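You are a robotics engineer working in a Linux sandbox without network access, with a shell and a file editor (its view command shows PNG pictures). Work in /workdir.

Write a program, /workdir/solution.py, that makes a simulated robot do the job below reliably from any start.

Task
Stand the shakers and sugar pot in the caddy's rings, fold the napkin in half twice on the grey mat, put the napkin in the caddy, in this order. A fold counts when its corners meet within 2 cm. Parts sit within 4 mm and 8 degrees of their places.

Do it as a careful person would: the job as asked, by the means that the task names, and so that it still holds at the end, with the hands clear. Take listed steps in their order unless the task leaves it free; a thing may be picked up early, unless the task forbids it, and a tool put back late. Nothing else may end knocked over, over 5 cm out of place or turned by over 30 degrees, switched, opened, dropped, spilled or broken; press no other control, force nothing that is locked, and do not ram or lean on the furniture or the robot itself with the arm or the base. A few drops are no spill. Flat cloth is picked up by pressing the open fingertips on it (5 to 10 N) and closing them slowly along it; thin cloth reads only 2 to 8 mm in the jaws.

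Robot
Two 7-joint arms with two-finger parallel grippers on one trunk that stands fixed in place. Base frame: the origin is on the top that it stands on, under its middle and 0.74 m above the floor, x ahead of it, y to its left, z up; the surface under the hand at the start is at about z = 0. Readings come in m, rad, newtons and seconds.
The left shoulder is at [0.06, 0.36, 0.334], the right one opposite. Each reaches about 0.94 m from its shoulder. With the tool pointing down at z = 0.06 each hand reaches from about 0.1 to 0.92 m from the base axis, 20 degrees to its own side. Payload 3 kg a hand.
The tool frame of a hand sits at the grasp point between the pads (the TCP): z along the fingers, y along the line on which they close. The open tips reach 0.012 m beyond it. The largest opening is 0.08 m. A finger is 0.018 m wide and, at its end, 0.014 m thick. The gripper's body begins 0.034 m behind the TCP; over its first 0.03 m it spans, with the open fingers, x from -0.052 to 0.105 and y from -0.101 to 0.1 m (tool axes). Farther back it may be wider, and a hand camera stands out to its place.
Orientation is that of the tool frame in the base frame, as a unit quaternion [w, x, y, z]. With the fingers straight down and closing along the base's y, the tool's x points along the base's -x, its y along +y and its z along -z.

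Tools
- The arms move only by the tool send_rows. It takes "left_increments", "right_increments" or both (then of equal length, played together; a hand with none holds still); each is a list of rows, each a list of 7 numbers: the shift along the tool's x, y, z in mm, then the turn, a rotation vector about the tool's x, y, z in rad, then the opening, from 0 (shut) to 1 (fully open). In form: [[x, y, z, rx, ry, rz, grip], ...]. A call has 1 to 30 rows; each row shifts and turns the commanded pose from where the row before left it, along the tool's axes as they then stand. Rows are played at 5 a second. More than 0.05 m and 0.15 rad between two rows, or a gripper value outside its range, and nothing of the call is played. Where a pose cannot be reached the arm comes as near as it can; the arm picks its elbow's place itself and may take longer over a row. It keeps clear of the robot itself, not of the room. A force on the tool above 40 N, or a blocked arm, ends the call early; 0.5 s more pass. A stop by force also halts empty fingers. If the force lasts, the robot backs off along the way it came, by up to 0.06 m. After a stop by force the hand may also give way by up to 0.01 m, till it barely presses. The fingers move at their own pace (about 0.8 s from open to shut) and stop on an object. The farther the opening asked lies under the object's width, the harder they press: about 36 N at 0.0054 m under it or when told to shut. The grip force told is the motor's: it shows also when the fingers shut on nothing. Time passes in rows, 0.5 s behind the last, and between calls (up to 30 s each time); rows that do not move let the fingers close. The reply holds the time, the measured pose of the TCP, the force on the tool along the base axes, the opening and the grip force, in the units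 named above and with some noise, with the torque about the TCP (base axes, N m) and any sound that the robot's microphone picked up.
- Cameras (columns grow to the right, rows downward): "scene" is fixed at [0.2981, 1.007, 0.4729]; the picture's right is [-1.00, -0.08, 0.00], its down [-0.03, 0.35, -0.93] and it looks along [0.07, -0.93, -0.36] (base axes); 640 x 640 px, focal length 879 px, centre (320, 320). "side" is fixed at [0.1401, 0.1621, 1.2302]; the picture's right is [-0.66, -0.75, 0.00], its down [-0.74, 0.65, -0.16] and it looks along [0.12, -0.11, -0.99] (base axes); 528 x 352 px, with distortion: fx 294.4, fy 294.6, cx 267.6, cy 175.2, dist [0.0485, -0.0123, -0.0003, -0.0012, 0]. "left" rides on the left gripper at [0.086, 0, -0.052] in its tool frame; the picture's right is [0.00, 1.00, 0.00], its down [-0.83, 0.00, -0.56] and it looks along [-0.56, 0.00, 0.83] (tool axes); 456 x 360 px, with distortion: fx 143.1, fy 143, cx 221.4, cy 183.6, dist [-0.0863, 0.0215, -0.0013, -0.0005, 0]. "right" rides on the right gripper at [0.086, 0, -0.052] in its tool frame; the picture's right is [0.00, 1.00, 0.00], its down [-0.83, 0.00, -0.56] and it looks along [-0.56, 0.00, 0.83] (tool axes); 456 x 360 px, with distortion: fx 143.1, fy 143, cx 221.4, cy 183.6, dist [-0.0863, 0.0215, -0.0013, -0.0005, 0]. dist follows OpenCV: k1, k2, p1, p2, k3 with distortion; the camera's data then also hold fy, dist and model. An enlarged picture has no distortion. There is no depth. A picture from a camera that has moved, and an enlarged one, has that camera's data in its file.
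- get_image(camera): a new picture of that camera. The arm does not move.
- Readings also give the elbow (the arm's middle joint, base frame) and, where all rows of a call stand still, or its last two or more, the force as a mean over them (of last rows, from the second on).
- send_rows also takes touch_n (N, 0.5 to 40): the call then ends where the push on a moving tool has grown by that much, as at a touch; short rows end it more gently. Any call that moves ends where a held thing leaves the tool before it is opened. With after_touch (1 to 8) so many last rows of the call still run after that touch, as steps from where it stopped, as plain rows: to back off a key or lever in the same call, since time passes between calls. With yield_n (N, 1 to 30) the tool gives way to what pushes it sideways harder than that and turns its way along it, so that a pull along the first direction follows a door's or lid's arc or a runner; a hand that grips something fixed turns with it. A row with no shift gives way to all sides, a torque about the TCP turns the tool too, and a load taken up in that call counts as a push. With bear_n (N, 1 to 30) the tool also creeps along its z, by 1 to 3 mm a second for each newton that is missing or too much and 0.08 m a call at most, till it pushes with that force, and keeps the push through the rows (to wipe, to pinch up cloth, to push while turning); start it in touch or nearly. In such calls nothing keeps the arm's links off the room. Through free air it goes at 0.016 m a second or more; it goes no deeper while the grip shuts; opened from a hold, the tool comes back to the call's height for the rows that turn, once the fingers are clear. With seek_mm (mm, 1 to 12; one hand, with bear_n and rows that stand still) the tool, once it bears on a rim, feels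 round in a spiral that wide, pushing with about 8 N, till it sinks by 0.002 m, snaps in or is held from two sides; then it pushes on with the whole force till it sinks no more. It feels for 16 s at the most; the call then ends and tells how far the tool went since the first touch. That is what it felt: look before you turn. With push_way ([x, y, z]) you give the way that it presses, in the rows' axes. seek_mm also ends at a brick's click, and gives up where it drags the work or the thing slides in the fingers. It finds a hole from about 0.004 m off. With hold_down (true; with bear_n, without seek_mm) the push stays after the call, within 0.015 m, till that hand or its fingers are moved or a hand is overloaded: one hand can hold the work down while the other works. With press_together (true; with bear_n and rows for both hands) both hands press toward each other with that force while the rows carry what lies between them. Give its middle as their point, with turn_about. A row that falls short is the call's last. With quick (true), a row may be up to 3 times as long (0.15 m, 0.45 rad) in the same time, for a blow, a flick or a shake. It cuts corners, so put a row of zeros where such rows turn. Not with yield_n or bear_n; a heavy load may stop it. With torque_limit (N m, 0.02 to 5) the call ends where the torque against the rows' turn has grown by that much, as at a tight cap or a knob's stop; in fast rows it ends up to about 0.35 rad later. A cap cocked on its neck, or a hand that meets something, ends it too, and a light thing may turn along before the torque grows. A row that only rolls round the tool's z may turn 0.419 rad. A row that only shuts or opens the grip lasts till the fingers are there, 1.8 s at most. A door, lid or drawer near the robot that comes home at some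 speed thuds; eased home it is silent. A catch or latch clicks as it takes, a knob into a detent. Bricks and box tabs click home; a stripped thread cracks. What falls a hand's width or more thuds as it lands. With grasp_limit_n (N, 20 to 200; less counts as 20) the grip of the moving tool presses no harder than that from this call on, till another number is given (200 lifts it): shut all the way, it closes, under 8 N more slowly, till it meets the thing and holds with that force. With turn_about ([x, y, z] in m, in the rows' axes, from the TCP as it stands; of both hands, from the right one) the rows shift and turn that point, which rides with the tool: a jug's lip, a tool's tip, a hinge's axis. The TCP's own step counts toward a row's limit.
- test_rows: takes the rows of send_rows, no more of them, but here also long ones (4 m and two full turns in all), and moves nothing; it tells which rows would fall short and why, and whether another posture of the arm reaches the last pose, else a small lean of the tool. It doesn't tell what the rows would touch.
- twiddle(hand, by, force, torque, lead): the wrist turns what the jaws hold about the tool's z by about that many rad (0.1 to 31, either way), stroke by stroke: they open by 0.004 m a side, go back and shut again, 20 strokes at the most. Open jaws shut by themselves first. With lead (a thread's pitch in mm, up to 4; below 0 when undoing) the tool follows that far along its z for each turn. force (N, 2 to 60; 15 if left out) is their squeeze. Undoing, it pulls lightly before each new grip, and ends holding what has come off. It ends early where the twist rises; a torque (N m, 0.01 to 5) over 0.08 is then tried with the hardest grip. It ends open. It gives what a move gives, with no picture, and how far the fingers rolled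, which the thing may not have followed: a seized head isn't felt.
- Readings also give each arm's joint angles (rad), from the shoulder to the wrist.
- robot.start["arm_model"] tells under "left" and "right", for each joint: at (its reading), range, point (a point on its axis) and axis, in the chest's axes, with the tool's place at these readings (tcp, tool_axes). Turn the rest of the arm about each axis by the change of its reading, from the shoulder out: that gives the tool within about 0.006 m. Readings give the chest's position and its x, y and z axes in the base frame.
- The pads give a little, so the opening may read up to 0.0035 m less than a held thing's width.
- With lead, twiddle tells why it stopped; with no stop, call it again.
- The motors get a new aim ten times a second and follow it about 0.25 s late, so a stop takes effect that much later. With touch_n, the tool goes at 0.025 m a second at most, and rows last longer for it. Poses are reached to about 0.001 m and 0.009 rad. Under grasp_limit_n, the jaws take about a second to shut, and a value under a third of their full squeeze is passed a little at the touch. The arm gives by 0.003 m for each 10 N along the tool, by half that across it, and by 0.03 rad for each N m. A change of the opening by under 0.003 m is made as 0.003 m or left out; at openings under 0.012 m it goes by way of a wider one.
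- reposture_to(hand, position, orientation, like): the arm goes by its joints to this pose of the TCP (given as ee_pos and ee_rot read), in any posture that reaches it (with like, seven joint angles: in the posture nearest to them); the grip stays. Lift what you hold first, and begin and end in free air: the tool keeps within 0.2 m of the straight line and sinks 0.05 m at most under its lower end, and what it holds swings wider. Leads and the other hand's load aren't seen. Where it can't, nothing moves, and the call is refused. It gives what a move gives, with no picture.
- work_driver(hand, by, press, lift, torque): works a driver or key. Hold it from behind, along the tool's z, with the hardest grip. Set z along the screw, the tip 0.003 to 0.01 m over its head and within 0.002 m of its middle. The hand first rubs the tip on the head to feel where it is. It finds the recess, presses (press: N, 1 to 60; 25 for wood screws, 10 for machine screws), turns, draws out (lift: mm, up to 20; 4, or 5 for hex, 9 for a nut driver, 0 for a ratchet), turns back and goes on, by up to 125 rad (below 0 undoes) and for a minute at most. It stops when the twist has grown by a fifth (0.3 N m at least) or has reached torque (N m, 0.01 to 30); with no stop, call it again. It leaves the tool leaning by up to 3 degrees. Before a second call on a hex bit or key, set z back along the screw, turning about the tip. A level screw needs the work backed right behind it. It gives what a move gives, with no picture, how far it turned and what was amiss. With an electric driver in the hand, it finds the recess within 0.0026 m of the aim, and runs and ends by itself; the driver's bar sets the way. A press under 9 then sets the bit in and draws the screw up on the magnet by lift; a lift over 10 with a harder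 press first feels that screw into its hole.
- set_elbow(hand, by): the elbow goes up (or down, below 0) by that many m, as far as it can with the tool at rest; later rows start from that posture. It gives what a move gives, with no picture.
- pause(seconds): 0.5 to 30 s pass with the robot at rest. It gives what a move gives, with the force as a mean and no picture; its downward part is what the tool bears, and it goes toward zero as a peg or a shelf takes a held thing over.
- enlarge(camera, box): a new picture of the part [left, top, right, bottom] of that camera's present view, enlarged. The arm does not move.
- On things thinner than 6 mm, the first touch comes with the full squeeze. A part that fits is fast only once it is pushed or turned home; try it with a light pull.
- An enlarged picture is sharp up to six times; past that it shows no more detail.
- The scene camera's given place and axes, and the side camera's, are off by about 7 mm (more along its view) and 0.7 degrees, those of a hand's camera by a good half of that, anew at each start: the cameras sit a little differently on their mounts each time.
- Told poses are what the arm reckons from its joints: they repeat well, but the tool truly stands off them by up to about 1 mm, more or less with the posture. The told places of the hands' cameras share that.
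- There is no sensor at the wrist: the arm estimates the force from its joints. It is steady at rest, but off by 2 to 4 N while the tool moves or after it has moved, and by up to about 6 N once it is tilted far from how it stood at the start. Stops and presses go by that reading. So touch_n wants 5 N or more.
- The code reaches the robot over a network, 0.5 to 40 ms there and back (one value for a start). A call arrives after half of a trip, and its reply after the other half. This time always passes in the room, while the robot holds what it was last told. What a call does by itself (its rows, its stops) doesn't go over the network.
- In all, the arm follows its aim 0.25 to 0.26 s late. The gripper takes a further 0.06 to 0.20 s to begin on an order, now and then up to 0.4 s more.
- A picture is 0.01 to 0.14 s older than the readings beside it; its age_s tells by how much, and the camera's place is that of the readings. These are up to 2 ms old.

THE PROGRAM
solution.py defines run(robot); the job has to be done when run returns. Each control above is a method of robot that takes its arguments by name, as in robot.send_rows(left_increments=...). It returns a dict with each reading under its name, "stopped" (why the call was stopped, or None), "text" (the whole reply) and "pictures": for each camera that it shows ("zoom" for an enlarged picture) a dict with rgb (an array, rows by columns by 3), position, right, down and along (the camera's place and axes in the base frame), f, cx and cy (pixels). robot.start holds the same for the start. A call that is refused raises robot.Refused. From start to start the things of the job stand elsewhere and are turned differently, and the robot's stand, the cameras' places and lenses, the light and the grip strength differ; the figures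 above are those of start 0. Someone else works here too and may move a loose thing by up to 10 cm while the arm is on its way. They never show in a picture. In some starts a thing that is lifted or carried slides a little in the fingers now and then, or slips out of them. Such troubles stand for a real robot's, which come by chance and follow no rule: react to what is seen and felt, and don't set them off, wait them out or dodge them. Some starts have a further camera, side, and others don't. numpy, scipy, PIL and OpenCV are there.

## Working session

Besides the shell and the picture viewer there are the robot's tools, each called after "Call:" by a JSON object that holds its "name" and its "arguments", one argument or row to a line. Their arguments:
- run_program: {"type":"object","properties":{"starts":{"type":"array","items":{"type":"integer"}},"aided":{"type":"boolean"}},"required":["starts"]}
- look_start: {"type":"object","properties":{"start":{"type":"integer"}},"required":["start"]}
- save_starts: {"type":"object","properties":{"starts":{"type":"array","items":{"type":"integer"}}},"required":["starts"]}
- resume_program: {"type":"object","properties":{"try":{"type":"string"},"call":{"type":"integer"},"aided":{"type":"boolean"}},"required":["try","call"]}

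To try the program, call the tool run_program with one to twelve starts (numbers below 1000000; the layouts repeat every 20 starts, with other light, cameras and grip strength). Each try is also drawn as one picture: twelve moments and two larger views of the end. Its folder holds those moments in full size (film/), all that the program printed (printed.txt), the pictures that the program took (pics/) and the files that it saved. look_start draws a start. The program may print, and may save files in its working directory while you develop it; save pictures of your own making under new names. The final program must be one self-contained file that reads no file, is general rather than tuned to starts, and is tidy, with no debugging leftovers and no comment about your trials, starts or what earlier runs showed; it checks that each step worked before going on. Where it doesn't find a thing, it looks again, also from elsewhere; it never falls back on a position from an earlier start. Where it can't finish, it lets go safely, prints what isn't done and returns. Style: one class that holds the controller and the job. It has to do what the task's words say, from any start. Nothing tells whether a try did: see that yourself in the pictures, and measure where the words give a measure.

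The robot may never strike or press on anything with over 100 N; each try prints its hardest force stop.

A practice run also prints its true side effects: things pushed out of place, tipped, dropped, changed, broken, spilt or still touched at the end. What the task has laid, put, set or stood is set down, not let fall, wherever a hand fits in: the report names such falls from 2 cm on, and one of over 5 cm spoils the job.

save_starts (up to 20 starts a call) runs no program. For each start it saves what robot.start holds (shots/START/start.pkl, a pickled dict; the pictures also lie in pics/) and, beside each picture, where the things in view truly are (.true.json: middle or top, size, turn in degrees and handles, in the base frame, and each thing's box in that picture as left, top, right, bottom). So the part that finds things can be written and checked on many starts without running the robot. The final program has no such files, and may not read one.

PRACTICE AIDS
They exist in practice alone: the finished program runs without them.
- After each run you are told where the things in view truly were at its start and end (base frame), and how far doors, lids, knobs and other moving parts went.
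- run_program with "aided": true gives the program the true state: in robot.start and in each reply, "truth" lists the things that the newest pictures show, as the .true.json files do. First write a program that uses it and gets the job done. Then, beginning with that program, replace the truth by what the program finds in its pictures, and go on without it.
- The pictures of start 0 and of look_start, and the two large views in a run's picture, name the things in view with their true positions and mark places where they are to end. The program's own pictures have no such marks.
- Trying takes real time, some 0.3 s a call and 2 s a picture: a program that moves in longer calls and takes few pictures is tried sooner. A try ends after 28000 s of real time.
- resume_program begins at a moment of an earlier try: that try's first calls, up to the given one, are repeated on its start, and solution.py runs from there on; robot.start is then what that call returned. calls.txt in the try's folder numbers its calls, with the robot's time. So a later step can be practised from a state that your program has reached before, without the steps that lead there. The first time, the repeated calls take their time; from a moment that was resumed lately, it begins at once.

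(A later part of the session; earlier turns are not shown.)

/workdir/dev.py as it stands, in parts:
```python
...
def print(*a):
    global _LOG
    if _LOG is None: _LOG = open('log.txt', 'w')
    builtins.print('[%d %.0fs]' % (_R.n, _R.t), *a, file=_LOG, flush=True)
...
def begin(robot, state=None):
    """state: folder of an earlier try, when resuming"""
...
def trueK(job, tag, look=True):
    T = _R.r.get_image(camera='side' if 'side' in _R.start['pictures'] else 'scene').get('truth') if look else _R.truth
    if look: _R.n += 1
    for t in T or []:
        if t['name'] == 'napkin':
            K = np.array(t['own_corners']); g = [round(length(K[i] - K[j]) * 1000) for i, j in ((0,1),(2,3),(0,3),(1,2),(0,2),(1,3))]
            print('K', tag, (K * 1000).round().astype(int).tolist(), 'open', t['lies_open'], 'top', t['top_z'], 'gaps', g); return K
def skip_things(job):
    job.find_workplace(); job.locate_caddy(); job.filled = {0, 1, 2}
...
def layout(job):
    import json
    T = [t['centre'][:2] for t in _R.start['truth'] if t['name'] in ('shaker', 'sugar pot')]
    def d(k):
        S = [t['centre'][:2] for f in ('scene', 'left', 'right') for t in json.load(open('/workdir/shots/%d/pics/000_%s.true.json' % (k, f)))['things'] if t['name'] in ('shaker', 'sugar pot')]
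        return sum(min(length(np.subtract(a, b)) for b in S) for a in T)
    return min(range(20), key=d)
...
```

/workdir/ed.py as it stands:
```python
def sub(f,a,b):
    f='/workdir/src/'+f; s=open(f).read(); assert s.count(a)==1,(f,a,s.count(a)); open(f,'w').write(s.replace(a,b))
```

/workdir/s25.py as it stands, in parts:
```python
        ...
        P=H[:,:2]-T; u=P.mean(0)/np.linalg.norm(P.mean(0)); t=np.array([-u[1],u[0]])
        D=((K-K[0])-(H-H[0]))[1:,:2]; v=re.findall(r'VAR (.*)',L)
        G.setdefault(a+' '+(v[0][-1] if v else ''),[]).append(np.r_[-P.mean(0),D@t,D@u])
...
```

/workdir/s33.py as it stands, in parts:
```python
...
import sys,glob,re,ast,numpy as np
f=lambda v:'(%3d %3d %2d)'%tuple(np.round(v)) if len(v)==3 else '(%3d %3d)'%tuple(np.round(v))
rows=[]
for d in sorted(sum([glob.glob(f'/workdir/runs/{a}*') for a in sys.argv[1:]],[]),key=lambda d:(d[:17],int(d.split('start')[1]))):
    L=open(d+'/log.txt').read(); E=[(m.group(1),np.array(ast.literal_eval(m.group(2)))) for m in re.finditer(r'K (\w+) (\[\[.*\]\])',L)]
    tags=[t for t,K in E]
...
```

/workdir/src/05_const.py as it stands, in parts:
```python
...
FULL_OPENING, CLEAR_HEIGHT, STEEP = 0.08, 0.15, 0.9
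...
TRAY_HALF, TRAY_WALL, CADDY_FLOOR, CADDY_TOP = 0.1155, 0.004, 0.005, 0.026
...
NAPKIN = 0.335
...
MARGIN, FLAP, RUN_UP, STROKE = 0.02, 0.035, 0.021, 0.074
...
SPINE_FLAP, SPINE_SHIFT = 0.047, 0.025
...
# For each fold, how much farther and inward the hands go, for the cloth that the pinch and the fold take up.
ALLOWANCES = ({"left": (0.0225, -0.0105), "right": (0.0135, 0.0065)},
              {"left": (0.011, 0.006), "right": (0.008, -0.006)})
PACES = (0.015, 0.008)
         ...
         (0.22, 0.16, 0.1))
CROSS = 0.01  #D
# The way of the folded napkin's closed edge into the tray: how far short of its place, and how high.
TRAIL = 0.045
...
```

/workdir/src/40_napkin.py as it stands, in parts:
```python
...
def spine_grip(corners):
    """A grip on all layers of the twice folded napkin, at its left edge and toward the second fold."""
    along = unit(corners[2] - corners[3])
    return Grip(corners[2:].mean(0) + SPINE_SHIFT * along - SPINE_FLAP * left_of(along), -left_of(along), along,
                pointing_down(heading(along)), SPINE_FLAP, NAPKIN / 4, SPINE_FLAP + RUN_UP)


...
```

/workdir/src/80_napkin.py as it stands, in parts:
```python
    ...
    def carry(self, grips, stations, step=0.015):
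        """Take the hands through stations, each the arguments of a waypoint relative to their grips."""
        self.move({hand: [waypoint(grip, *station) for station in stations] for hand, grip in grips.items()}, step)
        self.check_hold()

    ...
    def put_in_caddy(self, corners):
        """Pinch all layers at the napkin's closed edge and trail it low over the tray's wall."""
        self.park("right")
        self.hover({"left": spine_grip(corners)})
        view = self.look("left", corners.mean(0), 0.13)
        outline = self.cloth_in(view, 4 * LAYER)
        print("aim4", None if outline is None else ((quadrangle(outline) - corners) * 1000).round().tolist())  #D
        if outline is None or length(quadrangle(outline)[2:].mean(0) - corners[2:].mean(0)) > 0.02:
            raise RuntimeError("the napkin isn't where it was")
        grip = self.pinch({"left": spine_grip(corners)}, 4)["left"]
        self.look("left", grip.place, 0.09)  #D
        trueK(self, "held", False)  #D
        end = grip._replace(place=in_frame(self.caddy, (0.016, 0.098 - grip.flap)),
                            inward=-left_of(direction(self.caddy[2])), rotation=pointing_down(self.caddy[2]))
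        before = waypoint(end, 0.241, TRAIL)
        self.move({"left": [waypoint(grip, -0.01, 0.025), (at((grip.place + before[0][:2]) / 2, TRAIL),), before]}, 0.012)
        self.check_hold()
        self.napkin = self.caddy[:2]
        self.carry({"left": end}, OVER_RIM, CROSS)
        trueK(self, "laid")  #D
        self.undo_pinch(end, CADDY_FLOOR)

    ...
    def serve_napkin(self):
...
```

```bash
cd /workdir && python3 - <<'EOF'
from ed import sub
sub('05_const.py','''ALLOWANCES = ({"left": (0.0225, -0.0105), "right": (0.0135, 0.0065)},
              {"left": (0.011, 0.006), "right": (0.008, -0.006)})''','''ALLOWANCES = ({"left": (0.02, -0.0105), "right": (0.011, 0.0065)},
              {"left": (0.011, 0.0045), "right": (0.008, -0.0045)})''')
sub('05_const.py','CROSS = 0.01  #D\n','')
sub('40_napkin.py','SPINE_FLAP, NAPKIN / 4, SPINE_FLAP + RUN_UP)','SPINE_FLAP, NAPKIN / 4, min(SPINE_FLAP + RUN_UP, FULL_OPENING))')
sub('80_napkin.py','''        self.carry({"left": end}, OVER_RIM, CROSS)
''','''        trueK(self, "before")  #D
        self.carry({"left": end}, OVER_RIM[:2], 0.01); trueK(self, "over")  #D
        self.carry({"left": end}, OVER_RIM[2:], 0.01)
''')
EOF
cat > e.py <<'EOF'
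@guarded
def run(robot):
    global SPINE_FLAP, SPINE_SHIFT, TRAIL, OVER_RIM
    job = begin(robot); V = layout(job) % 2; print('VAR', V); SPINE_FLAP = 0.061
    if V:
        SPINE_SHIFT, TRAIL = 0.01, 0.155
        OVER_RIM = ((0.17, 0.155), (0.105, 0.15), (0.1, 0.125), (0.085, 0.1), (0.06, 0.08), (0.03, 0.055), (0.003, 0.025), (0.0, 0.012), (0.0, CADDY_FLOOR + 0.004))
    skip_things(job); job.serve_napkin()
EOF
cat > s34.py <<'EOF'
# s34.py runs: B,C,D - A along the transfer (distances and y)
import sys,glob,re,ast,numpy as np
f=lambda v:'(%3d %3d)'%tuple(np.round(v[:2]))
for d in sorted(sum([glob.glob(f'/workdir/runs/{a}*') for a in sys.argv[1:]],[]),key=lambda d:(d[:17],re.search(r'VAR (.*)',open(d+'/log.txt').read()+'VAR 0').group(1),int(d.split('start')[1]))):
    L=open(d+'/log.txt').read(); E=[(m.group(1),np.array(ast.literal_eval(m.group(2)))) for m in re.finditer(r'K (\w+) (\[\[.*\]\])',L)]
    tags=[t for t,K in E]
    if 'seen2' not in tags: continue
    j=tags.index('seen2'); s='%-7s V%s w%s'%(d[14:].replace('start',''),re.search(r'VAR (.*)',L+'VAR 0').group(1),re.findall(r'w pinch \[([\d.]*)\]',L)[-1][3:]); n=np.linalg.norm
    for t,K in E[j:]:
        s+=' |'+(f(K[0]-K[1])+f(K[3]-K[1])+f(K[2]-K[1])+' %2d'%n(K[:,None]-K,axis=2).max() if t=='seen2' else t[0]+' %2d %2d %2d'%tuple(n(K[k]-K[1]) for k in (0,3,2)))
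    print(s)
EOF
sh mk.sh
```

```text
(no output)
```

Call:
{"name": "run_program", "arguments": {
  "starts": [40,41,42,43,44,45,46,47,48,49,50,51],
  "aided": true
}}

```text
start 40: the program ran to its end; ended at 255 s after 123 calls; force stops 0; side effects: none; picture: runs/142_start40/film.png
truly, at the start (base frame, m): shaker middle [0.137, 0.21, 0.037], turned 102.0 degrees; shaker middle [0.464, 0.287, 0.037], turned 108.0 degrees; sugar pot middle [0.249, 0.316, 0.037], turned 91.0 degrees; napkin middle [0.276, 0.108, 0.014], its own corners [[0.219, 0.187, 0.001], [0.19, 0.031, 0.001], [0.351, 0.022, 0.001], [0.353, 0.205, 0.001]], 30% lying open; grey mat top [0.4, -0.285, 0.0], turned 90.0 degrees; caddy top [0.575, 0.125, 0.005], turned 90.0 degrees; caddy middle [0.544, 0.125, 0.013], turned 90.0 degrees
truly, at the end (base frame, m): shaker middle [0.137, 0.21, 0.037], turned 102.0 degrees; shaker middle [0.464, 0.287, 0.037], turned 108.0 degrees; sugar pot middle [0.249, 0.316, 0.037], turned 91.0 degrees; napkin middle [0.575, 0.118, 0.012], its own corners [[0.505, 0.025, 0.01], [0.515, 0.03, 0.006], [0.495, 0.042, 0.008], [0.487, 0.041, 0.007]], 24% lying open; grey mat top [0.4, -0.285, 0.0], turned 90.0 degrees; caddy top [0.575, 0.125, 0.005], turned 90.0 degrees; caddy middle [0.544, 0.125, 0.013], turned 90.0 degrees

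start 41: the program ran to its end; ended at 259 s after 123 calls; force stops 0; side effects: none; picture: runs/142_start41/film.png
truly, at the start (base frame, m): shaker middle [0.232, 0.28, 0.037], turned 112.0 degrees; shaker middle [0.421, 0.312, 0.037], turned 122.0 degrees; sugar pot middle [0.34, 0.346, 0.037], turned 117.0 degrees; napkin middle [0.276, 0.108, 0.014], its own corners [[0.219, 0.187, 0.001], [0.19, 0.031, 0.001], [0.351, 0.022, 0.001], [0.353, 0.205, 0.001]], 30% lying open; grey mat top [0.4, -0.285, 0.0], turned 90.0 degrees; caddy top [0.575, 0.125, 0.005], turned 90.0 degrees; caddy middle [0.544, 0.125, 0.013], turned 90.0 degrees
truly, at the end (base frame, m): shaker middle [0.232, 0.28, 0.037], turned 112.0 degrees; shaker middle [0.421, 0.312, 0.037], turned 122.0 degrees; sugar pot middle [0.34, 0.346, 0.037], turned 117.0 degrees; napkin middle [0.595, 0.124, 0.013], its own corners [[0.509, 0.058, 0.006], [0.529, 0.067, 0.006], [0.528, 0.036, 0.014], [0.513, 0.047, 0.006]], 24% lying open; grey mat top [0.4, -0.285, 0.0], turned 90.0 degrees; caddy top [0.575, 0.125, 0.005], turned 90.0 degrees; caddy middle [0.544, 0.125, 0.013], turned 90.0 degrees

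start 42: the program ran to its end; ended at 260 s after 123 calls; force stops 0; side effects: none; picture: runs/142_start42/film.png
truly, at the start (base frame, m): shaker middle [0.093, 0.122, 0.037], turned 121.0 degrees; shaker middle [0.362, 0.236, 0.037], turned 91.0 degrees; sugar pot middle [0.284, 0.255, 0.037], turned 125.0 degrees; napkin middle [0.276, 0.108, 0.014], its own corners [[0.219, 0.187, 0.001], [0.19, 0.031, 0.001], [0.351, 0.022, 0.001], [0.353, 0.205, 0.001]], 30% lying open; grey mat top [0.4, -0.285, 0.0], turned 90.0 degrees; caddy top [0.575, 0.125, 0.005], turned 90.0 degrees; caddy middle [0.544, 0.125, 0.013], turned 90.0 degrees
truly, at the end (base frame, m): shaker middle [0.093, 0.122, 0.037], turned 121.0 degrees; shaker middle [0.362, 0.236, 0.037], turned 91.0 degrees; sugar pot middle [0.284, 0.255, 0.037], turned 125.0 degrees; napkin middle [0.575, 0.109, 0.011], its own corners [[0.519, 0.016, 0.007], [0.522, 0.024, 0.006], [0.505, 0.017, 0.015], [0.501, 0.014, 0.011]], 24% lying open; grey mat top [0.4, -0.285, 0.0], turned 90.0 degrees; caddy top [0.575, 0.125, 0.005], turned 90.0 degrees; caddy middle [0.544, 0.125, 0.013], turned 90.0 degrees

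start 43: the program ran to its end; ended at 445 s after 216 calls; force stops 4, the hardest at 43 N; side effects: none; picture: runs/142_start43/film.png
truly, at the start (base frame, m): shaker middle [0.132, 0.166, 0.037], turned 78.0 degrees; shaker middle [0.346, 0.255, 0.037], turned 122.0 degrees; sugar pot middle [0.369, 0.358, 0.037], turned 122.0 degrees; napkin middle [0.276, 0.108, 0.014], its own corners [[0.219, 0.187, 0.001], [0.19, 0.031, 0.001], [0.351, 0.022, 0.001], [0.353, 0.205, 0.001]], 30% lying open; grey mat top [0.4, -0.285, 0.0], turned 90.0 degrees; caddy top [0.575, 0.125, 0.005], turned 90.0 degrees; caddy middle [0.544, 0.125, 0.013], turned 90.0 degrees
truly, at the end (base frame, m): shaker middle [0.132, 0.166, 0.037], turned 78.0 degrees; shaker middle [0.346, 0.255, 0.037], turned 122.0 degrees; sugar pot middle [0.369, 0.358, 0.037], turned 122.0 degrees; napkin middle [0.572, 0.129, 0.017], its own corners [[0.636, -0.013, 0.039], [0.656, 0.006, 0.029], [0.483, 0.117, 0.019], [0.467, 0.146, 0.028]], 24% lying open; grey mat top [0.4, -0.285, 0.0], turned 90.0 degrees; caddy top [0.575, 0.125, 0.005], turned 90.0 degrees; pink t-shirt middle [0.287, -0.716, 0.033], its own corners (two of the hem, then the upper outer ends) [[0.271, -0.763, 0.001], [0.274, -0.698, 0.001], [0.27, -0.63, 0.001], [0.326, -0.78, 0.001]], the middle of its top edge [0.284, -0.672, 0.04], 18% lying open; folded purple t-shirt middle [0.541, -0.694, 0.052], turned -90.0 degrees; folded purple t-shirt middle [0.547, -0.7, 0.031], turned -89.0 degrees; folded purple t-shirt middle [0.55, -0.695, 0.01], turned -91.0 degrees
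EXC RuntimeError: the napkin isn't folded and in the caddy

start 44: the program ran to its end; ended at 245 s after 115 calls; force stops 0; side effects: none; picture: runs/142_start44/film.png
truly, at the start (base frame, m): shaker middle [0.144, 0.21, 0.037], turned 123.0 degrees; shaker middle [0.272, 0.238, 0.037], turned 83.0 degrees; sugar pot middle [0.324, 0.335, 0.037], turned 128.0 degrees; napkin middle [0.276, 0.108, 0.014], its own corners [[0.219, 0.187, 0.001], [0.19, 0.031, 0.001], [0.351, 0.022, 0.001], [0.353, 0.205, 0.001]], 30% lying open; grey mat top [0.4, -0.285, 0.0], turned 90.0 degrees; caddy top [0.575, 0.125, 0.005], turned 90.0 degrees; caddy middle [0.544, 0.125, 0.013], turned 90.0 degrees
truly, at the end (base frame, m): shaker middle [0.144, 0.21, 0.037], turned 123.0 degrees; shaker middle [0.272, 0.238, 0.037], turned 83.0 degrees; sugar pot middle [0.324, 0.335, 0.037], turned 128.0 degrees; napkin middle [0.569, 0.124, 0.013], its own corners [[0.49, 0.039, 0.006], [0.498, 0.043, 0.006], [0.501, 0.041, 0.02], [0.491, 0.037, 0.007]], 22% lying open; grey mat top [0.4, -0.285, 0.0], turned 90.0 degrees; caddy top [0.575, 0.125, 0.005], turned 90.0 degrees; caddy middle [0.544, 0.125, 0.013], turned 90.0 degrees

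start 45: the program ran to its end; ended at 263 s after 123 calls; force stops 0; side effects: none; picture: runs/142_start45/film.png
truly, at the start (base frame, m): shaker middle [0.239, 0.242, 0.037], turned 112.0 degrees; shaker middle [0.349, 0.246, 0.037], turned 105.0 degrees; sugar pot middle [0.331, 0.344, 0.037], turned 70.0 degrees; napkin middle [0.276, 0.108, 0.014], its own corners [[0.219, 0.187, 0.001], [0.19, 0.031, 0.001], [0.351, 0.022, 0.001], [0.353, 0.205, 0.001]], 30% lying open; grey mat top [0.4, -0.285, 0.0], turned 90.0 degrees; caddy top [0.575, 0.125, 0.005], turned 90.0 degrees; caddy middle [0.544, 0.125, 0.013], turned 90.0 degrees
truly, at the end (base frame, m): shaker middle [0.239, 0.242, 0.037], turned 112.0 degrees; shaker middle [0.349, 0.246, 0.037], turned 105.0 degrees; sugar pot middle [0.331, 0.344, 0.037], turned 70.0 degrees; napkin middle [0.582, 0.125, 0.013], its own corners [[0.493, 0.052, 0.006], [0.516, 0.061, 0.006], [0.513, 0.049, 0.012], [0.503, 0.052, 0.016]], 23% lying open; grey mat top [0.4, -0.285, 0.0], turned 90.0 degrees; caddy top [0.575, 0.125, 0.005], turned 90.0 degrees; caddy middle [0.544, 0.125, 0.013], turned 90.0 degrees

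start 46: the program ran to its end; ended at 258 s after 123 calls; force stops 0; side effects: none; picture: runs/142_start46/film.png
truly, at the start (base frame, m): shaker middle [0.125, 0.162, 0.037], turned 93.0 degrees; shaker middle [0.314, 0.233, 0.037], turned 103.0 degrees; sugar pot middle [0.402, 0.348, 0.037], turned 111.0 degrees; napkin middle [0.276, 0.108, 0.014], its own corners [[0.219, 0.187, 0.001], [0.19, 0.031, 0.001], [0.351, 0.022, 0.001], [0.353, 0.205, 0.001]], 30% lying open; grey mat top [0.4, -0.285, 0.0], turned 90.0 degrees; caddy top [0.575, 0.125, 0.005], turned 90.0 degrees; caddy middle [0.544, 0.125, 0.013], turned 90.0 degrees
truly, at the end (base frame, m): shaker middle [0.125, 0.162, 0.037], turned 93.0 degrees; shaker middle [0.314, 0.233, 0.037], turned 103.0 degrees; sugar pot middle [0.402, 0.348, 0.037], turned 111.0 degrees; napkin middle [0.565, 0.123, 0.011], its own corners [[0.486, 0.039, 0.006], [0.498, 0.041, 0.006], [0.497, 0.043, 0.019], [0.489, 0.037, 0.016]], 24% lying open; grey mat top [0.4, -0.285, 0.0], turned 90.0 degrees; caddy top [0.575, 0.125, 0.005], turned 90.0 degrees; caddy middle [0.544, 0.125, 0.013], turned 90.0 degrees

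start 47: the program ran to its end; ended at 99 s after 53 calls; force stops 1, the hardest at 40 N; side effects: spring napkin is still touched; picture: runs/142_start47/film.png
truly, at the start (base frame, m): shaker middle [0.125, 0.198, 0.037], turned 65.0 degrees; shaker middle [0.417, 0.291, 0.037], turned 123.0 degrees; sugar pot middle [0.284, 0.267, 0.037], turned 100.0 degrees; napkin middle [0.276, 0.108, 0.014], its own corners [[0.219, 0.187, 0.001], [0.19, 0.031, 0.001], [0.351, 0.022, 0.001], [0.353, 0.205, 0.001]], 30% lying open; grey mat top [0.4, -0.285, 0.0], turned 90.0 degrees; caddy top [0.575, 0.125, 0.005], turned 90.0 degrees; caddy middle [0.544, 0.125, 0.013], turned 90.0 degrees
truly, at the end (base frame, m): shaker middle [0.125, 0.198, 0.037], turned 65.0 degrees; shaker middle [0.417, 0.291, 0.037], turned 123.0 degrees; sugar pot middle [0.284, 0.267, 0.037], turned 100.0 degrees; napkin middle [0.448, -0.209, 0.004], its own corners [[0.27, -0.372, 0.012], [0.293, -0.06, 0.011], [0.606, -0.056, 0.011], [0.609, -0.368, 0.013]], 92% lying open; grey mat top [0.4, -0.285, 0.0], turned 90.0 degrees; caddy top [0.575, 0.125, 0.005], turned 90.0 degrees; caddy middle [0.544, 0.125, 0.013], turned 90.0 degrees
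EXC TypeError: can't multiply sequence by non-int of type 'numpy.bool'

start 48: the program ran to its end; ended at 241 s after 115 calls; force stops 0; side effects: none; picture: runs/142_start48/film.png
truly, at the start (base frame, m): shaker middle [0.129, 0.158, 0.037], turned 82.0 degrees; shaker middle [0.293, 0.255, 0.037], turned 126.0 degrees; sugar pot middle [0.411, 0.356, 0.037], turned 107.0 degrees; napkin middle [0.276, 0.108, 0.014], its own corners [[0.219, 0.187, 0.001], [0.19, 0.031, 0.001], [0.351, 0.022, 0.001], [0.353, 0.205, 0.001]], 30% lying open; grey mat top [0.4, -0.285, 0.0], turned 90.0 degrees; caddy top [0.575, 0.125, 0.005], turned 90.0 degrees; caddy middle [0.544, 0.125, 0.013], turned 90.0 degrees
truly, at the end (base frame, m): shaker middle [0.129, 0.158, 0.037], turned 82.0 degrees; shaker middle [0.293, 0.255, 0.037], turned 126.0 degrees; sugar pot middle [0.411, 0.356, 0.037], turned 107.0 degrees; napkin middle [0.57, 0.118, 0.013], its own corners [[0.492, 0.04, 0.006], [0.514, 0.022, 0.006], [0.49, 0.03, 0.013], [0.491, 0.035, 0.007]], 24% lying open; grey mat top [0.4, -0.285, 0.0], turned 90.0 degrees; caddy top [0.575, 0.125, 0.005], turned 90.0 degrees; caddy middle [0.544, 0.125, 0.013], turned 90.0 degrees

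start 49: the program ran to its end; ended at 255 s after 123 calls; force stops 0; side effects: none; picture: runs/142_start49/film.png
truly, at the start (base frame, m): shaker middle [0.17, 0.244, 0.037], turned 77.0 degrees; shaker middle [0.234, 0.257, 0.037], turned 87.0 degrees; sugar pot middle [0.266, 0.326, 0.037], turned 115.0 degrees; napkin middle [0.276, 0.108, 0.014], its own corners [[0.219, 0.187, 0.001], [0.19, 0.031, 0.001], [0.351, 0.022, 0.001], [0.353, 0.205, 0.001]], 30% lying open; grey mat top [0.4, -0.285, 0.0], turned 90.0 degrees; caddy top [0.575, 0.125, 0.005], turned 90.0 degrees; caddy middle [0.544, 0.125, 0.013], turned 90.0 degrees
truly, at the end (base frame, m): shaker middle [0.17, 0.244, 0.037], turned 77.0 degrees; shaker middle [0.234, 0.257, 0.037], turned 87.0 degrees; sugar pot middle [0.266, 0.326, 0.037], turned 115.0 degrees; napkin middle [0.592, 0.124, 0.018], its own corners [[0.518, 0.075, 0.007], [0.537, 0.059, 0.006], [0.519, 0.05, 0.017], [0.523, 0.055, 0.006]], 20% lying open; grey mat top [0.4, -0.285, 0.0], turned 90.0 degrees; caddy top [0.575, 0.125, 0.005], turned 90.0 degrees; caddy middle [0.544, 0.125, 0.013], turned 90.0 degrees

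start 50: the program ran to its end; ended at 258 s after 123 calls; force stops 0; side effects: none; picture: runs/142_start50/film.png
truly, at the start (base frame, m): shaker middle [0.123, 0.161, 0.037], turned 78.0 degrees; shaker middle [0.362, 0.247, 0.037], turned 99.0 degrees; sugar pot middle [0.377, 0.341, 0.037], turned 104.0 degrees; napkin middle [0.276, 0.108, 0.014], its own corners [[0.219, 0.187, 0.001], [0.19, 0.031, 0.001], [0.351, 0.022, 0.001], [0.353, 0.205, 0.001]], 30% lying open; grey mat top [0.4, -0.285, 0.0], turned 90.0 degrees; caddy top [0.575, 0.125, 0.005], turned 90.0 degrees; caddy middle [0.544, 0.125, 0.013], turned 90.0 degrees
truly, at the end (base frame, m): shaker middle [0.123, 0.161, 0.037], turned 78.0 degrees; shaker middle [0.362, 0.247, 0.037], turned 99.0 degrees; sugar pot middle [0.377, 0.341, 0.037], turned 104.0 degrees; napkin middle [0.575, 0.123, 0.012], its own corners [[0.494, 0.038, 0.006], [0.507, 0.039, 0.006], [0.491, 0.048, 0.015], [0.488, 0.048, 0.006]], 23% lying open; grey mat top [0.4, -0.285, 0.0], turned 90.0 degrees; caddy top [0.575, 0.125, 0.005], turned 90.0 degrees; caddy middle [0.544, 0.125, 0.013], turned 90.0 degrees

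start 51: the program ran to its end; ended at 362 s after 180 calls; force stops 0; side effects: none; picture: runs/142_start51/film.png
truly, at the start (base frame, m): shaker middle [0.244, 0.311, 0.037], turned 69.0 degrees; shaker middle [0.311, 0.247, 0.037], turned 105.0 degrees; sugar pot middle [0.321, 0.332, 0.037], turned 118.0 degrees; napkin middle [0.276, 0.108, 0.014], its own corners [[0.219, 0.187, 0.001], [0.19, 0.031, 0.001], [0.351, 0.022, 0.001], [0.353, 0.205, 0.001]], 30% lying open; grey mat top [0.4, -0.285, 0.0], turned 90.0 degrees; caddy top [0.575, 0.125, 0.005], turned 90.0 degrees; caddy middle [0.544, 0.125, 0.013], turned 90.0 degrees
truly, at the end (base frame, m): shaker middle [0.244, 0.311, 0.037], turned 69.0 degrees; shaker middle [0.311, 0.247, 0.037], turned 105.0 degrees; sugar pot middle [0.321, 0.332, 0.037], turned 118.0 degrees; napkin middle [0.587, 0.13, 0.014], its own corners [[0.513, 0.064, 0.007], [0.511, 0.073, 0.006], [0.496, 0.043, 0.006], [0.515, 0.051, 0.022]], 25% lying open; grey mat top [0.4, -0.285, 0.0], turned 90.0 degrees; caddy top [0.575, 0.125, 0.005], turned 90.0 degrees; caddy middle [0.544, 0.125, 0.013], turned 90.0 degrees
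```

```bash
cd /workdir; python3 s34.py 142; python3 s12.py 142 -s; for r in 43 47 51; do echo == $r; grep -v "pic \|KEEP\|tcp\|press\|w at\|w aim\|>> " runs/142_start$r/log.txt | cut -c1-210 | head -32; done
```

```text
142_40  V0 w04 |( -9  -6)(-13   0)( -6  -2) 17 |h 11 17 11 |b 11 17 10 |o 12 26 16 |l 12 29 21 |(-10  -5)(-28  11)(-20  12) 30
142_42  V0 w037 |( -4 -13)(-23 -11)(-15  -6) 25 |h 13 25 21 |b 14 26 21 |o 11 24 22 |l  9 23 21 |( -3  -8)(-21 -10)(-17  -7) 23
142_44  V0 w044 |( -5 -12)( -5 -16)(  5 -11) 19 |h 13 17 20 |b 13 16 18 |o  8 10 10 |l  8  9 14 |( -8  -4)( -7  -6)(  3  -2) 17
142_46  V0 w04 |( -9 -10)( -3 -13)(  7 -12) 20 |h 14 18 18 |b 13 19 19 |o 11 13 10 |l 11 13 12 |(-12  -2)( -9  -4)( -1   2) 17
142_48  V0 w031 |( -9  -9)(-10 -10)( -1 -11) 16 |h 13 14 19 |b 12 13 17 |o 23 20 25 |l 27 25 24 |(-22  18)(-23  13)(-24   8) 28
142_50  V0 w04 |( -9  -9)(-13  -2)( -4  -5) 16 |h 12 13 14 |b 12 13 13 |o 13 20 17 |l 13 21 20 |(-13  -1)(-19   9)(-16   9) 21
142_41  V1 w028 |(-11  -5)(-25   6)( -1  -3) 29 |h 12 24 15 |b 18 18 26 |o 17 10 28 |l 20 22 31 |(-20  -9)(-16 -20)( -1 -31) 32
142_43  V1 w029 |( 10 -21)(-21  22)( -3 -14) 58 |h 23 39 31 |b  9 57 49 |o 12 53 60 |l 13 41 50 |(-13   1)(-26  -9)(-29 -20) 36 |h 13 26 33 |b 14 185 167 |o 14 100 110 |l 14 62 86 |(-14  -3)(-60 -24)(-87 -32) 94 |h 13 64 94 |b 23 161 164 |o 15 170 184 |l 25 228 206 |(-20 -19)(-189 140)(-173 111) 235 |(-20 -19)(-189 140)(-173 111) 235 |(-20 -19)(-189 140)(-173 111) 235 |(-20 -19)(-189 140)(-173 111) 235
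142_45  V1 w038 |(-10  -9)(-15  -7)( -6  -3) 18 |h 13 18  5 |b 20 20 15 |o 20 20 15 |l 23 17 12 |(-23  -9)(-13  -9)( -3 -12) 24
142_49  V1 w032 |( -8  -9)(-11  -1)(  4  -9) 20 |h 11 12 12 |b 34 35 43 |o 14 27 43 |l 24 17 17 |(-19  16)(-14  -4)(-18  -9) 26
142_51  V1 w037 |(  3  -7)(  9 -14)( -4 -26) 26 |h  8 23 27 |b 32 17 28 |o 31 20 28 |l 11 29 35 |(  2  -9)(  4 -22)(-15 -30) 33
40 0: n3 F1 11,12 | 17 w40 | 30
41 1: n3 F1 10,15 | 29 w28 | 32
42 0: n3 F1 13,15 | 25 w37 | 23
43 1: n3 F1 20,20 | 58 w40 | 36 T T T w22 T | 94 w28 | 235 T | 235 T | 235 T | 235 T T8  the napkin isn't where it was
44 0: n2 F1 14,18 | 19 w44 | 17
45 1: n3 F1 13,13 | 18 w38 | 24
46 0: n3 F1 14,14 | 20 w40 | 17
47 1: n3 T1  stopped in row 11 (left hand): the force on the tool passed
48 0: n2 F1 13,14 | 16 w31 | 28
49 1: n3 F1 12,14 | 20 w32 | 26
50 0: n3 F1 13,14 | 16 w40 | 21
51 1: n4 F1 8,14 | 26 w37 | 33
== 43
[0 0s] VAR 1
[21 35s] K seen0 [[219, 187, 1], [190, 31, 1], [351, 22, 1], [353, 205, 1]] open 0.3 top 0.043 gaps [159, 183, 135, 161, 211, 238]
[21 35s] open 0.29 False [([193, 32], np.float64(0.55)), ([381, 30], np.float64(0.46)), ([376, 142], np.float64(0.23)), ([354, 202], np.float64(0.79)), ([200, 202], np.float64(0.22)), ([167, 184], np.float64(0.
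[28 49s] K seen0 [[254, -112, 2], [284, -386, 1], [529, -436, 1], [529, -126, 1]] open 0.76 top 0.031 gaps [276, 310, 275, 250, 425, 357]
[28 49s] open 0.74 False [([289, -387], np.float64(0.56)), ([567, -426], np.float64(0.95)), ([531, -125], np.float64(0.68)), ([267, -121], np.float64(0.15))]
[36 68s] K seen0 [[263, -132, 2], [292, -421, 1], [547, -450, 1], [545, -118, 1]] open 0.79 top 0.029 gaps [290, 332, 282, 257, 426, 395]
[36 68s] open 0.78 False [([294, -419], np.float64(0.74)), ([587, -447], np.float64(0.75)), ([548, -118], np.float64(0.69)), ([264, -131], np.float64(0.65))]
[40 74s] aim left -0.003999999999999983 -0.001999999999999981
[41 74s] aim right -0.0024999999999999814 -0.00099999999999998
[41 74s] K aimed [[263, -132, 2], [292, -421, 1], [547, -450, 1], [545, -118, 1]] open 0.79 top 0.029 gaps [290, 332, 282, 257, 426, 395]
[43 79s] w pinch [0.0022, 0.0022]
[44 79s] K held [[268, -159, 19], [292, -421, 1], [547, -448, 1], [540, -132, 8]] open 0.75 top 0.036 gaps [264, 316, 274, 256, 402, 381]
[47 85s] w span [0.231  0.0018] [[2.5, 4.3, -1.2], [-2.6, -1.3, -1.0]]
[48 85s] K hung [[264, -33, 357], [287, -40, 52], [552, -17, 48], [563, -3, 362]] open 0.08 top 0.376 gaps [306, 315, 301, 266, 423, 417]
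[50 89s] K unfurled [[265, -247, 112], [280, -43, 1], [538, -32, 3], [562, -228, 109]] open 0.58 top 0.128 gaps [233, 224, 298, 258, 364, 354]
[52 92s] K hung2 [[268, -316, 370], [281, -330, 54], [552, -306, 50], [561, -299, 366]] open 0.07 top 0.381 gaps [317, 316, 294, 272, 428, 420]
[54 97s] w free left [ 254. -270.] [(array([ 284., -273.]), np.float64(0.88))]
[55 97s] w free right [ 589. -269.] [(array([ 586., -280.]), np.float64(0.83))]
[55 97s] K mid [[264, -89, 107], [287, -277, 1], [566, -257, 1], [558, -66, 109]] open 0.56 top 0.128 gaps [217, 220, 295, 280, 361, 360]
[58 102s] w span [0.2304 0.0009] [[2.2, 5.4, 0.0], [-2.7, 0.2, -1.3]]
[59 102s] K hung [[264, -29, 357], [287, -40, 51], [558, -14, 52], [559, -4, 366]] open 0.07 top 0.376 gaps [307, 314, 296, 272, 424, 418]
[61 105s] K unfurled [[265, -249, 111], [282, -37, 1], [549, -32, 2], [558, -226, 111]] open 0.59 top 0.127 gaps [239, 223, 294, 267, 374, 352]
[63 108s] K hung2 [[267, -317, 370], [278, -332, 54], [564, -306, 51], [558, -298, 368]] open 0.06 top 0.381 gaps [317, 317, 292, 287, 436, 422]
[65 113s] w free left [ 254. -270.] [(array([ 283., -269.]), np.float64(0.92))]
[66 113s] w free right [ 589. -269.] [(array([ 597., -280.]), np.float64(0.43))]
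[66 113s] K mid [[267, -86, 108], [285, -275, 1], [590, -265, 1], [559, -67, 109]] open 0.57 top 0.129 gaps [218, 228, 293, 305, 384, 361]
[69 117s] w span [0.2313 0.0014] [[3.2, 3.1, -0.3], [-4.6, -0.7, -2.0]]
[70 117s] K hung [[264, -30, 358], [285, -38, 51], [572, -3, 51], [563, -4, 363]] open 0.07 top 0.377 gaps [308, 312, 300, 289, 436, 419]
[72 121s] K unfurled [[265, -249, 114], [282, -31, 1], [616, -40, 1], [566, -230, 105]] open 0.67 top 0.127 gaps [246, 222, 302, 334, 424, 362]
[74 124s] K hung2 [[266, -318, 370], [277, -325, 52], [580, -295, 53], [562, -300, 364]] open 0.07 top 0.381 gaps [318, 312, 297, 304, 447, 423]
[76 129s] w free left [ 254. -270.] [(array([ 283., -269.]), np.float64(0.91))]
[77 129s] w free right [ 589. -269.] [(array([ 615., -261.]), np.float64(0.84))]
== 47
[0 0s] VAR 1
[21 35s] K seen0 [[219, 187, 1], [190, 31, 1], [351, 22, 1], [353, 205, 1]] open 0.3 top 0.043 gaps [159, 183, 135, 161, 211, 238]
[21 35s] open 0.29 False [([192, 34], np.float64(0.58)), ([258, 5], np.float64(0.15)), ([381, 30], np.float64(0.51)), ([374, 143], np.float64(0.23)), ([352, 203], np.float64(0.74)), ([166, 185], np.float64(0.54
[28 50s] K seen0 [[236, -133, 1], [323, -409, 1], [529, -435, 1], [573, -124, 1]] open 0.77 top 0.031 gaps [289, 314, 337, 208, 421, 379]
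[28 50s] open 0.75 False [([325, -406], np.float64(0.78)), ([564, -426], np.float64(0.97)), ([572, -122], np.float64(0.69)), ([236, -134], np.float64(0.85))]
[33 61s] w pinch [0.0021, 0.0021]
[35 65s] w span [0.3056 0.0013] [[3.0, -1.8, 0.8], [-2.8, 0.1, -0.2]]
[38 71s] K laid [[268, -349, 5], [284, -41, 1], [616, -39, 1], [611, -348, 5]] open 0.93 top 0.017 gaps [308, 309, 343, 332, 466, 449]
[44 87s] K seen0 [[270, -371, 12], [283, -43, 1], [617, -40, 1], [609, -368, 13]] open 0.97 top 0.013 gaps [328, 328, 339, 334, 480, 460]
[44 87s] open 0.97 True [([270, -374], np.float64(0.77)), ([610, -371], np.float64(0.7)), ([615, -41], np.float64(0.79)), ([283, -44], np.float64(0.87))]
[48 92s] aim left 0.0015000000000000221 0.0005000000000000213
[49 92s] aim right -0.0004999999999999796 0.0010000000000000217
[49 92s] K aimed [[270, -371, 12], [283, -43, 1], [617, -40, 1], [609, -368, 13]] open 0.97 top 0.013 gaps [328, 328, 339, 334, 480, 460]
[50 95s] STOP [([-1.0, -2.0, 2.0], [0.323, -0.052, 0.013], 0.047, [0.44, 0.58, 0.44, 2.34, -0.77, 0.34, 1.52])]
[50 95s] Trouble: stopped in row 11 (left hand): the force on the tool passed its limit at 40 N (the readings are from after the stop); the commanded pose is now the measured one
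[52 99s] w pinch [0.0021, 0.0019]
[53 99s] K held [[270, -372, 12], [293, -60, 11], [606, -56, 11], [609, -368, 13]] open 0.92 top 0.025 gaps [313, 312, 339, 313, 461, 441]
[53 99s] Traceback (most recent call last):
  File "solution.py", line 1659, in run
    try: f(robot)
         ~^^^^^^^
  File "solution.py", line 1703, in run
    skip_things(job); job.serve_napkin()
                      ~~~~~~~~~~~~~~~~^^
  File "solution.py", line 1589, in serve_napkin
    self.fold_once(outline)
    ~~~~~~~~~~~~~~^^^^^^^^^
  File "solution.py", line 1485, in fold_once
    for retry, way in enumerate([(True, 0.96)] * flat + [(False, 0.96)] * 2 + [(False, 0.91)])):
                                ~~~~~~~~~~~~~~~^~~~~~
TypeError: can't multiply sequence by non-int of type 'numpy.bool'

== 51
[0 0s] VAR 1
[21 35s] K seen0 [[219, 187, 1], [190, 31, 1], [351, 22, 1], [353, 205, 1]] open 0.3 top 0.043 gaps [159, 183, 135, 161, 211, 238]
[21 35s] open 0.29 False [([189, 31], np.float64(0.6)), ([380, 28], np.float64(0.48)), ([371, 140], np.float64(0.19)), ([350, 200], np.float64(0.77)), ([196, 201], np.float64(0.21)), ([166, 180], np.float64(0.5
[28 50s] K seen0 [[253, -104, 4], [271, -424, 1], [532, -434, 1], [541, -111, 1]] open 0.83 top 0.031 gaps [321, 323, 288, 261, 432, 413]
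[28 50s] open 0.81 False [([270, -424], np.float64(0.85)), ([566, -426], np.float64(0.96)), ([538, -113], np.float64(0.82)), ([250, -105], np.float64(0.74))]
[36 66s] K seen0 [[239, -87, 1], [274, -425, 1], [529, -408, 1], [571, -85, 1]] open 0.88 top 0.022 gaps [340, 326, 332, 256, 433, 451]
[36 66s] open 0.88 False [([273, -425], np.float64(0.91)), ([567, -400], np.float64(0.78)), ([567, -87], np.float64(0.81)), ([237, -89], np.float64(0.84))]
[40 71s] aim left -0.00099999999999998 -0.003999999999999983
[41 71s] aim right 0.0030000000000000235 0.0015000000000000221
[41 71s] K aimed [[239, -87, 1], [274, -425, 1], [529, -408, 1], [571, -85, 1]] open 0.88 top 0.022 gaps [340, 326, 332, 256, 433, 451]
[43 77s] w pinch [0.0022, 0.0021]
[44 77s] K held [[244, -113, 19], [274, -423, 1], [529, -407, 1], [564, -103, 18]] open 0.81 top 0.026 gaps [312, 306, 320, 256, 410, 432]
[46 82s] w span [0.26   0.0013] [[3.1, 0.3, 0.5], [-2.7, 0.0, 1.0]]
[47 82s] K hung [[251, -28, 355], [272, -50, 52], [544, -21, 45], [584, -17, 365]] open 0.08 top 0.372 gaps [305, 323, 333, 274, 427, 443]
[49 85s] K unfurled [[251, -244, 112], [267, -39, 1], [524, -35, 4], [580, -238, 116]] open 0.61 top 0.12 gaps [234, 239, 329, 257, 360, 388]
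[51 88s] K hung2 [[257, -312, 371], [262, -325, 53], [556, -314, 46], [582, -312, 369]] open 0.07 top 0.379 gaps [318, 324, 325, 294, 442, 450]
[53 93s] w free left [ 251. -270.] [(array([ 267., -275.]), np.float64(0.92))]
[54 93s] w free right [ 586. -270.] [(array([ 566., -296.]), np.float64(0.34))]
[54 93s] K mid [[252, -83, 110], [269, -280, 1], [558, -270, 1], [579, -74, 113]] open 0.56 top 0.12 gaps [226, 227, 327, 289, 375, 389]
[56 98s] w span [0.2603 0.0011] [[2.9, 1.4, -0.2], [-2.3, -0.6, -1.0]]
[57 98s] K hung [[251, -27, 355], [271, -44, 52], [559, -38, 47], [586, -17, 364]] open 0.08 top 0.371 gaps [304, 319, 335, 288, 436, 444]
[59 101s] K unfurled [[250, -243, 113], [263, -38, 1], [523, -20, 8], [574, -234, 117]] open 0.6 top 0.121 gaps [234, 246, 324, 261, 368, 385]
[61 104s] K hung2 [[257, -311, 372], [259, -323, 53], [564, -320, 49], [582, -313, 368]] open 0.07 top 0.38 gaps [319, 320, 325, 305, 446, 451]
[63 109s] w free left [ 251. -270.] [(array([ 265., -275.]), np.float64(0.93))]
[64 109s] w free right [ 586. -270.] [(array([ 560., -280.]), np.float64(0.82))]
[64 109s] K mid [[251, -82, 110], [267, -280, 1], [551, -274, 1], [577, -74, 113]] open 0.57 top 0.12 gaps [227, 231, 326, 284, 372, 389]
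[66 113s] w span [0.2609 0.0014] [[4.1, -0.1, 0.1], [-5.0, -1.5, -0.7]]
[67 113s] K hung [[251, -27, 357], [269, -37, 52], [553, -40, 47], [586, -18, 364]] open 0.07 top 0.372 gaps [306, 319, 335, 284, 433, 445]
[69 117s] K unfurled [[253, -244, 113], [265, -37, 1], [535, -31, 10], [583, -239, 116]] open 0.63 top 0.121 gaps [236, 238, 330, 270, 368, 394]
[71 120s] K hung2 [[258, -312, 371], [260, -322, 53], [563, -313, 49], [584, -314, 367]] open 0.07 top 0.379 gaps [318, 319, 326, 303, 444, 451]
[73 125s] w free left [ 251. -270.] [(array([ 268., -275.]), np.float64(0.9))]
[74 125s] w free right [ 586. -270.] [(array([ 565., -280.]), np.float64(0.67))]
```

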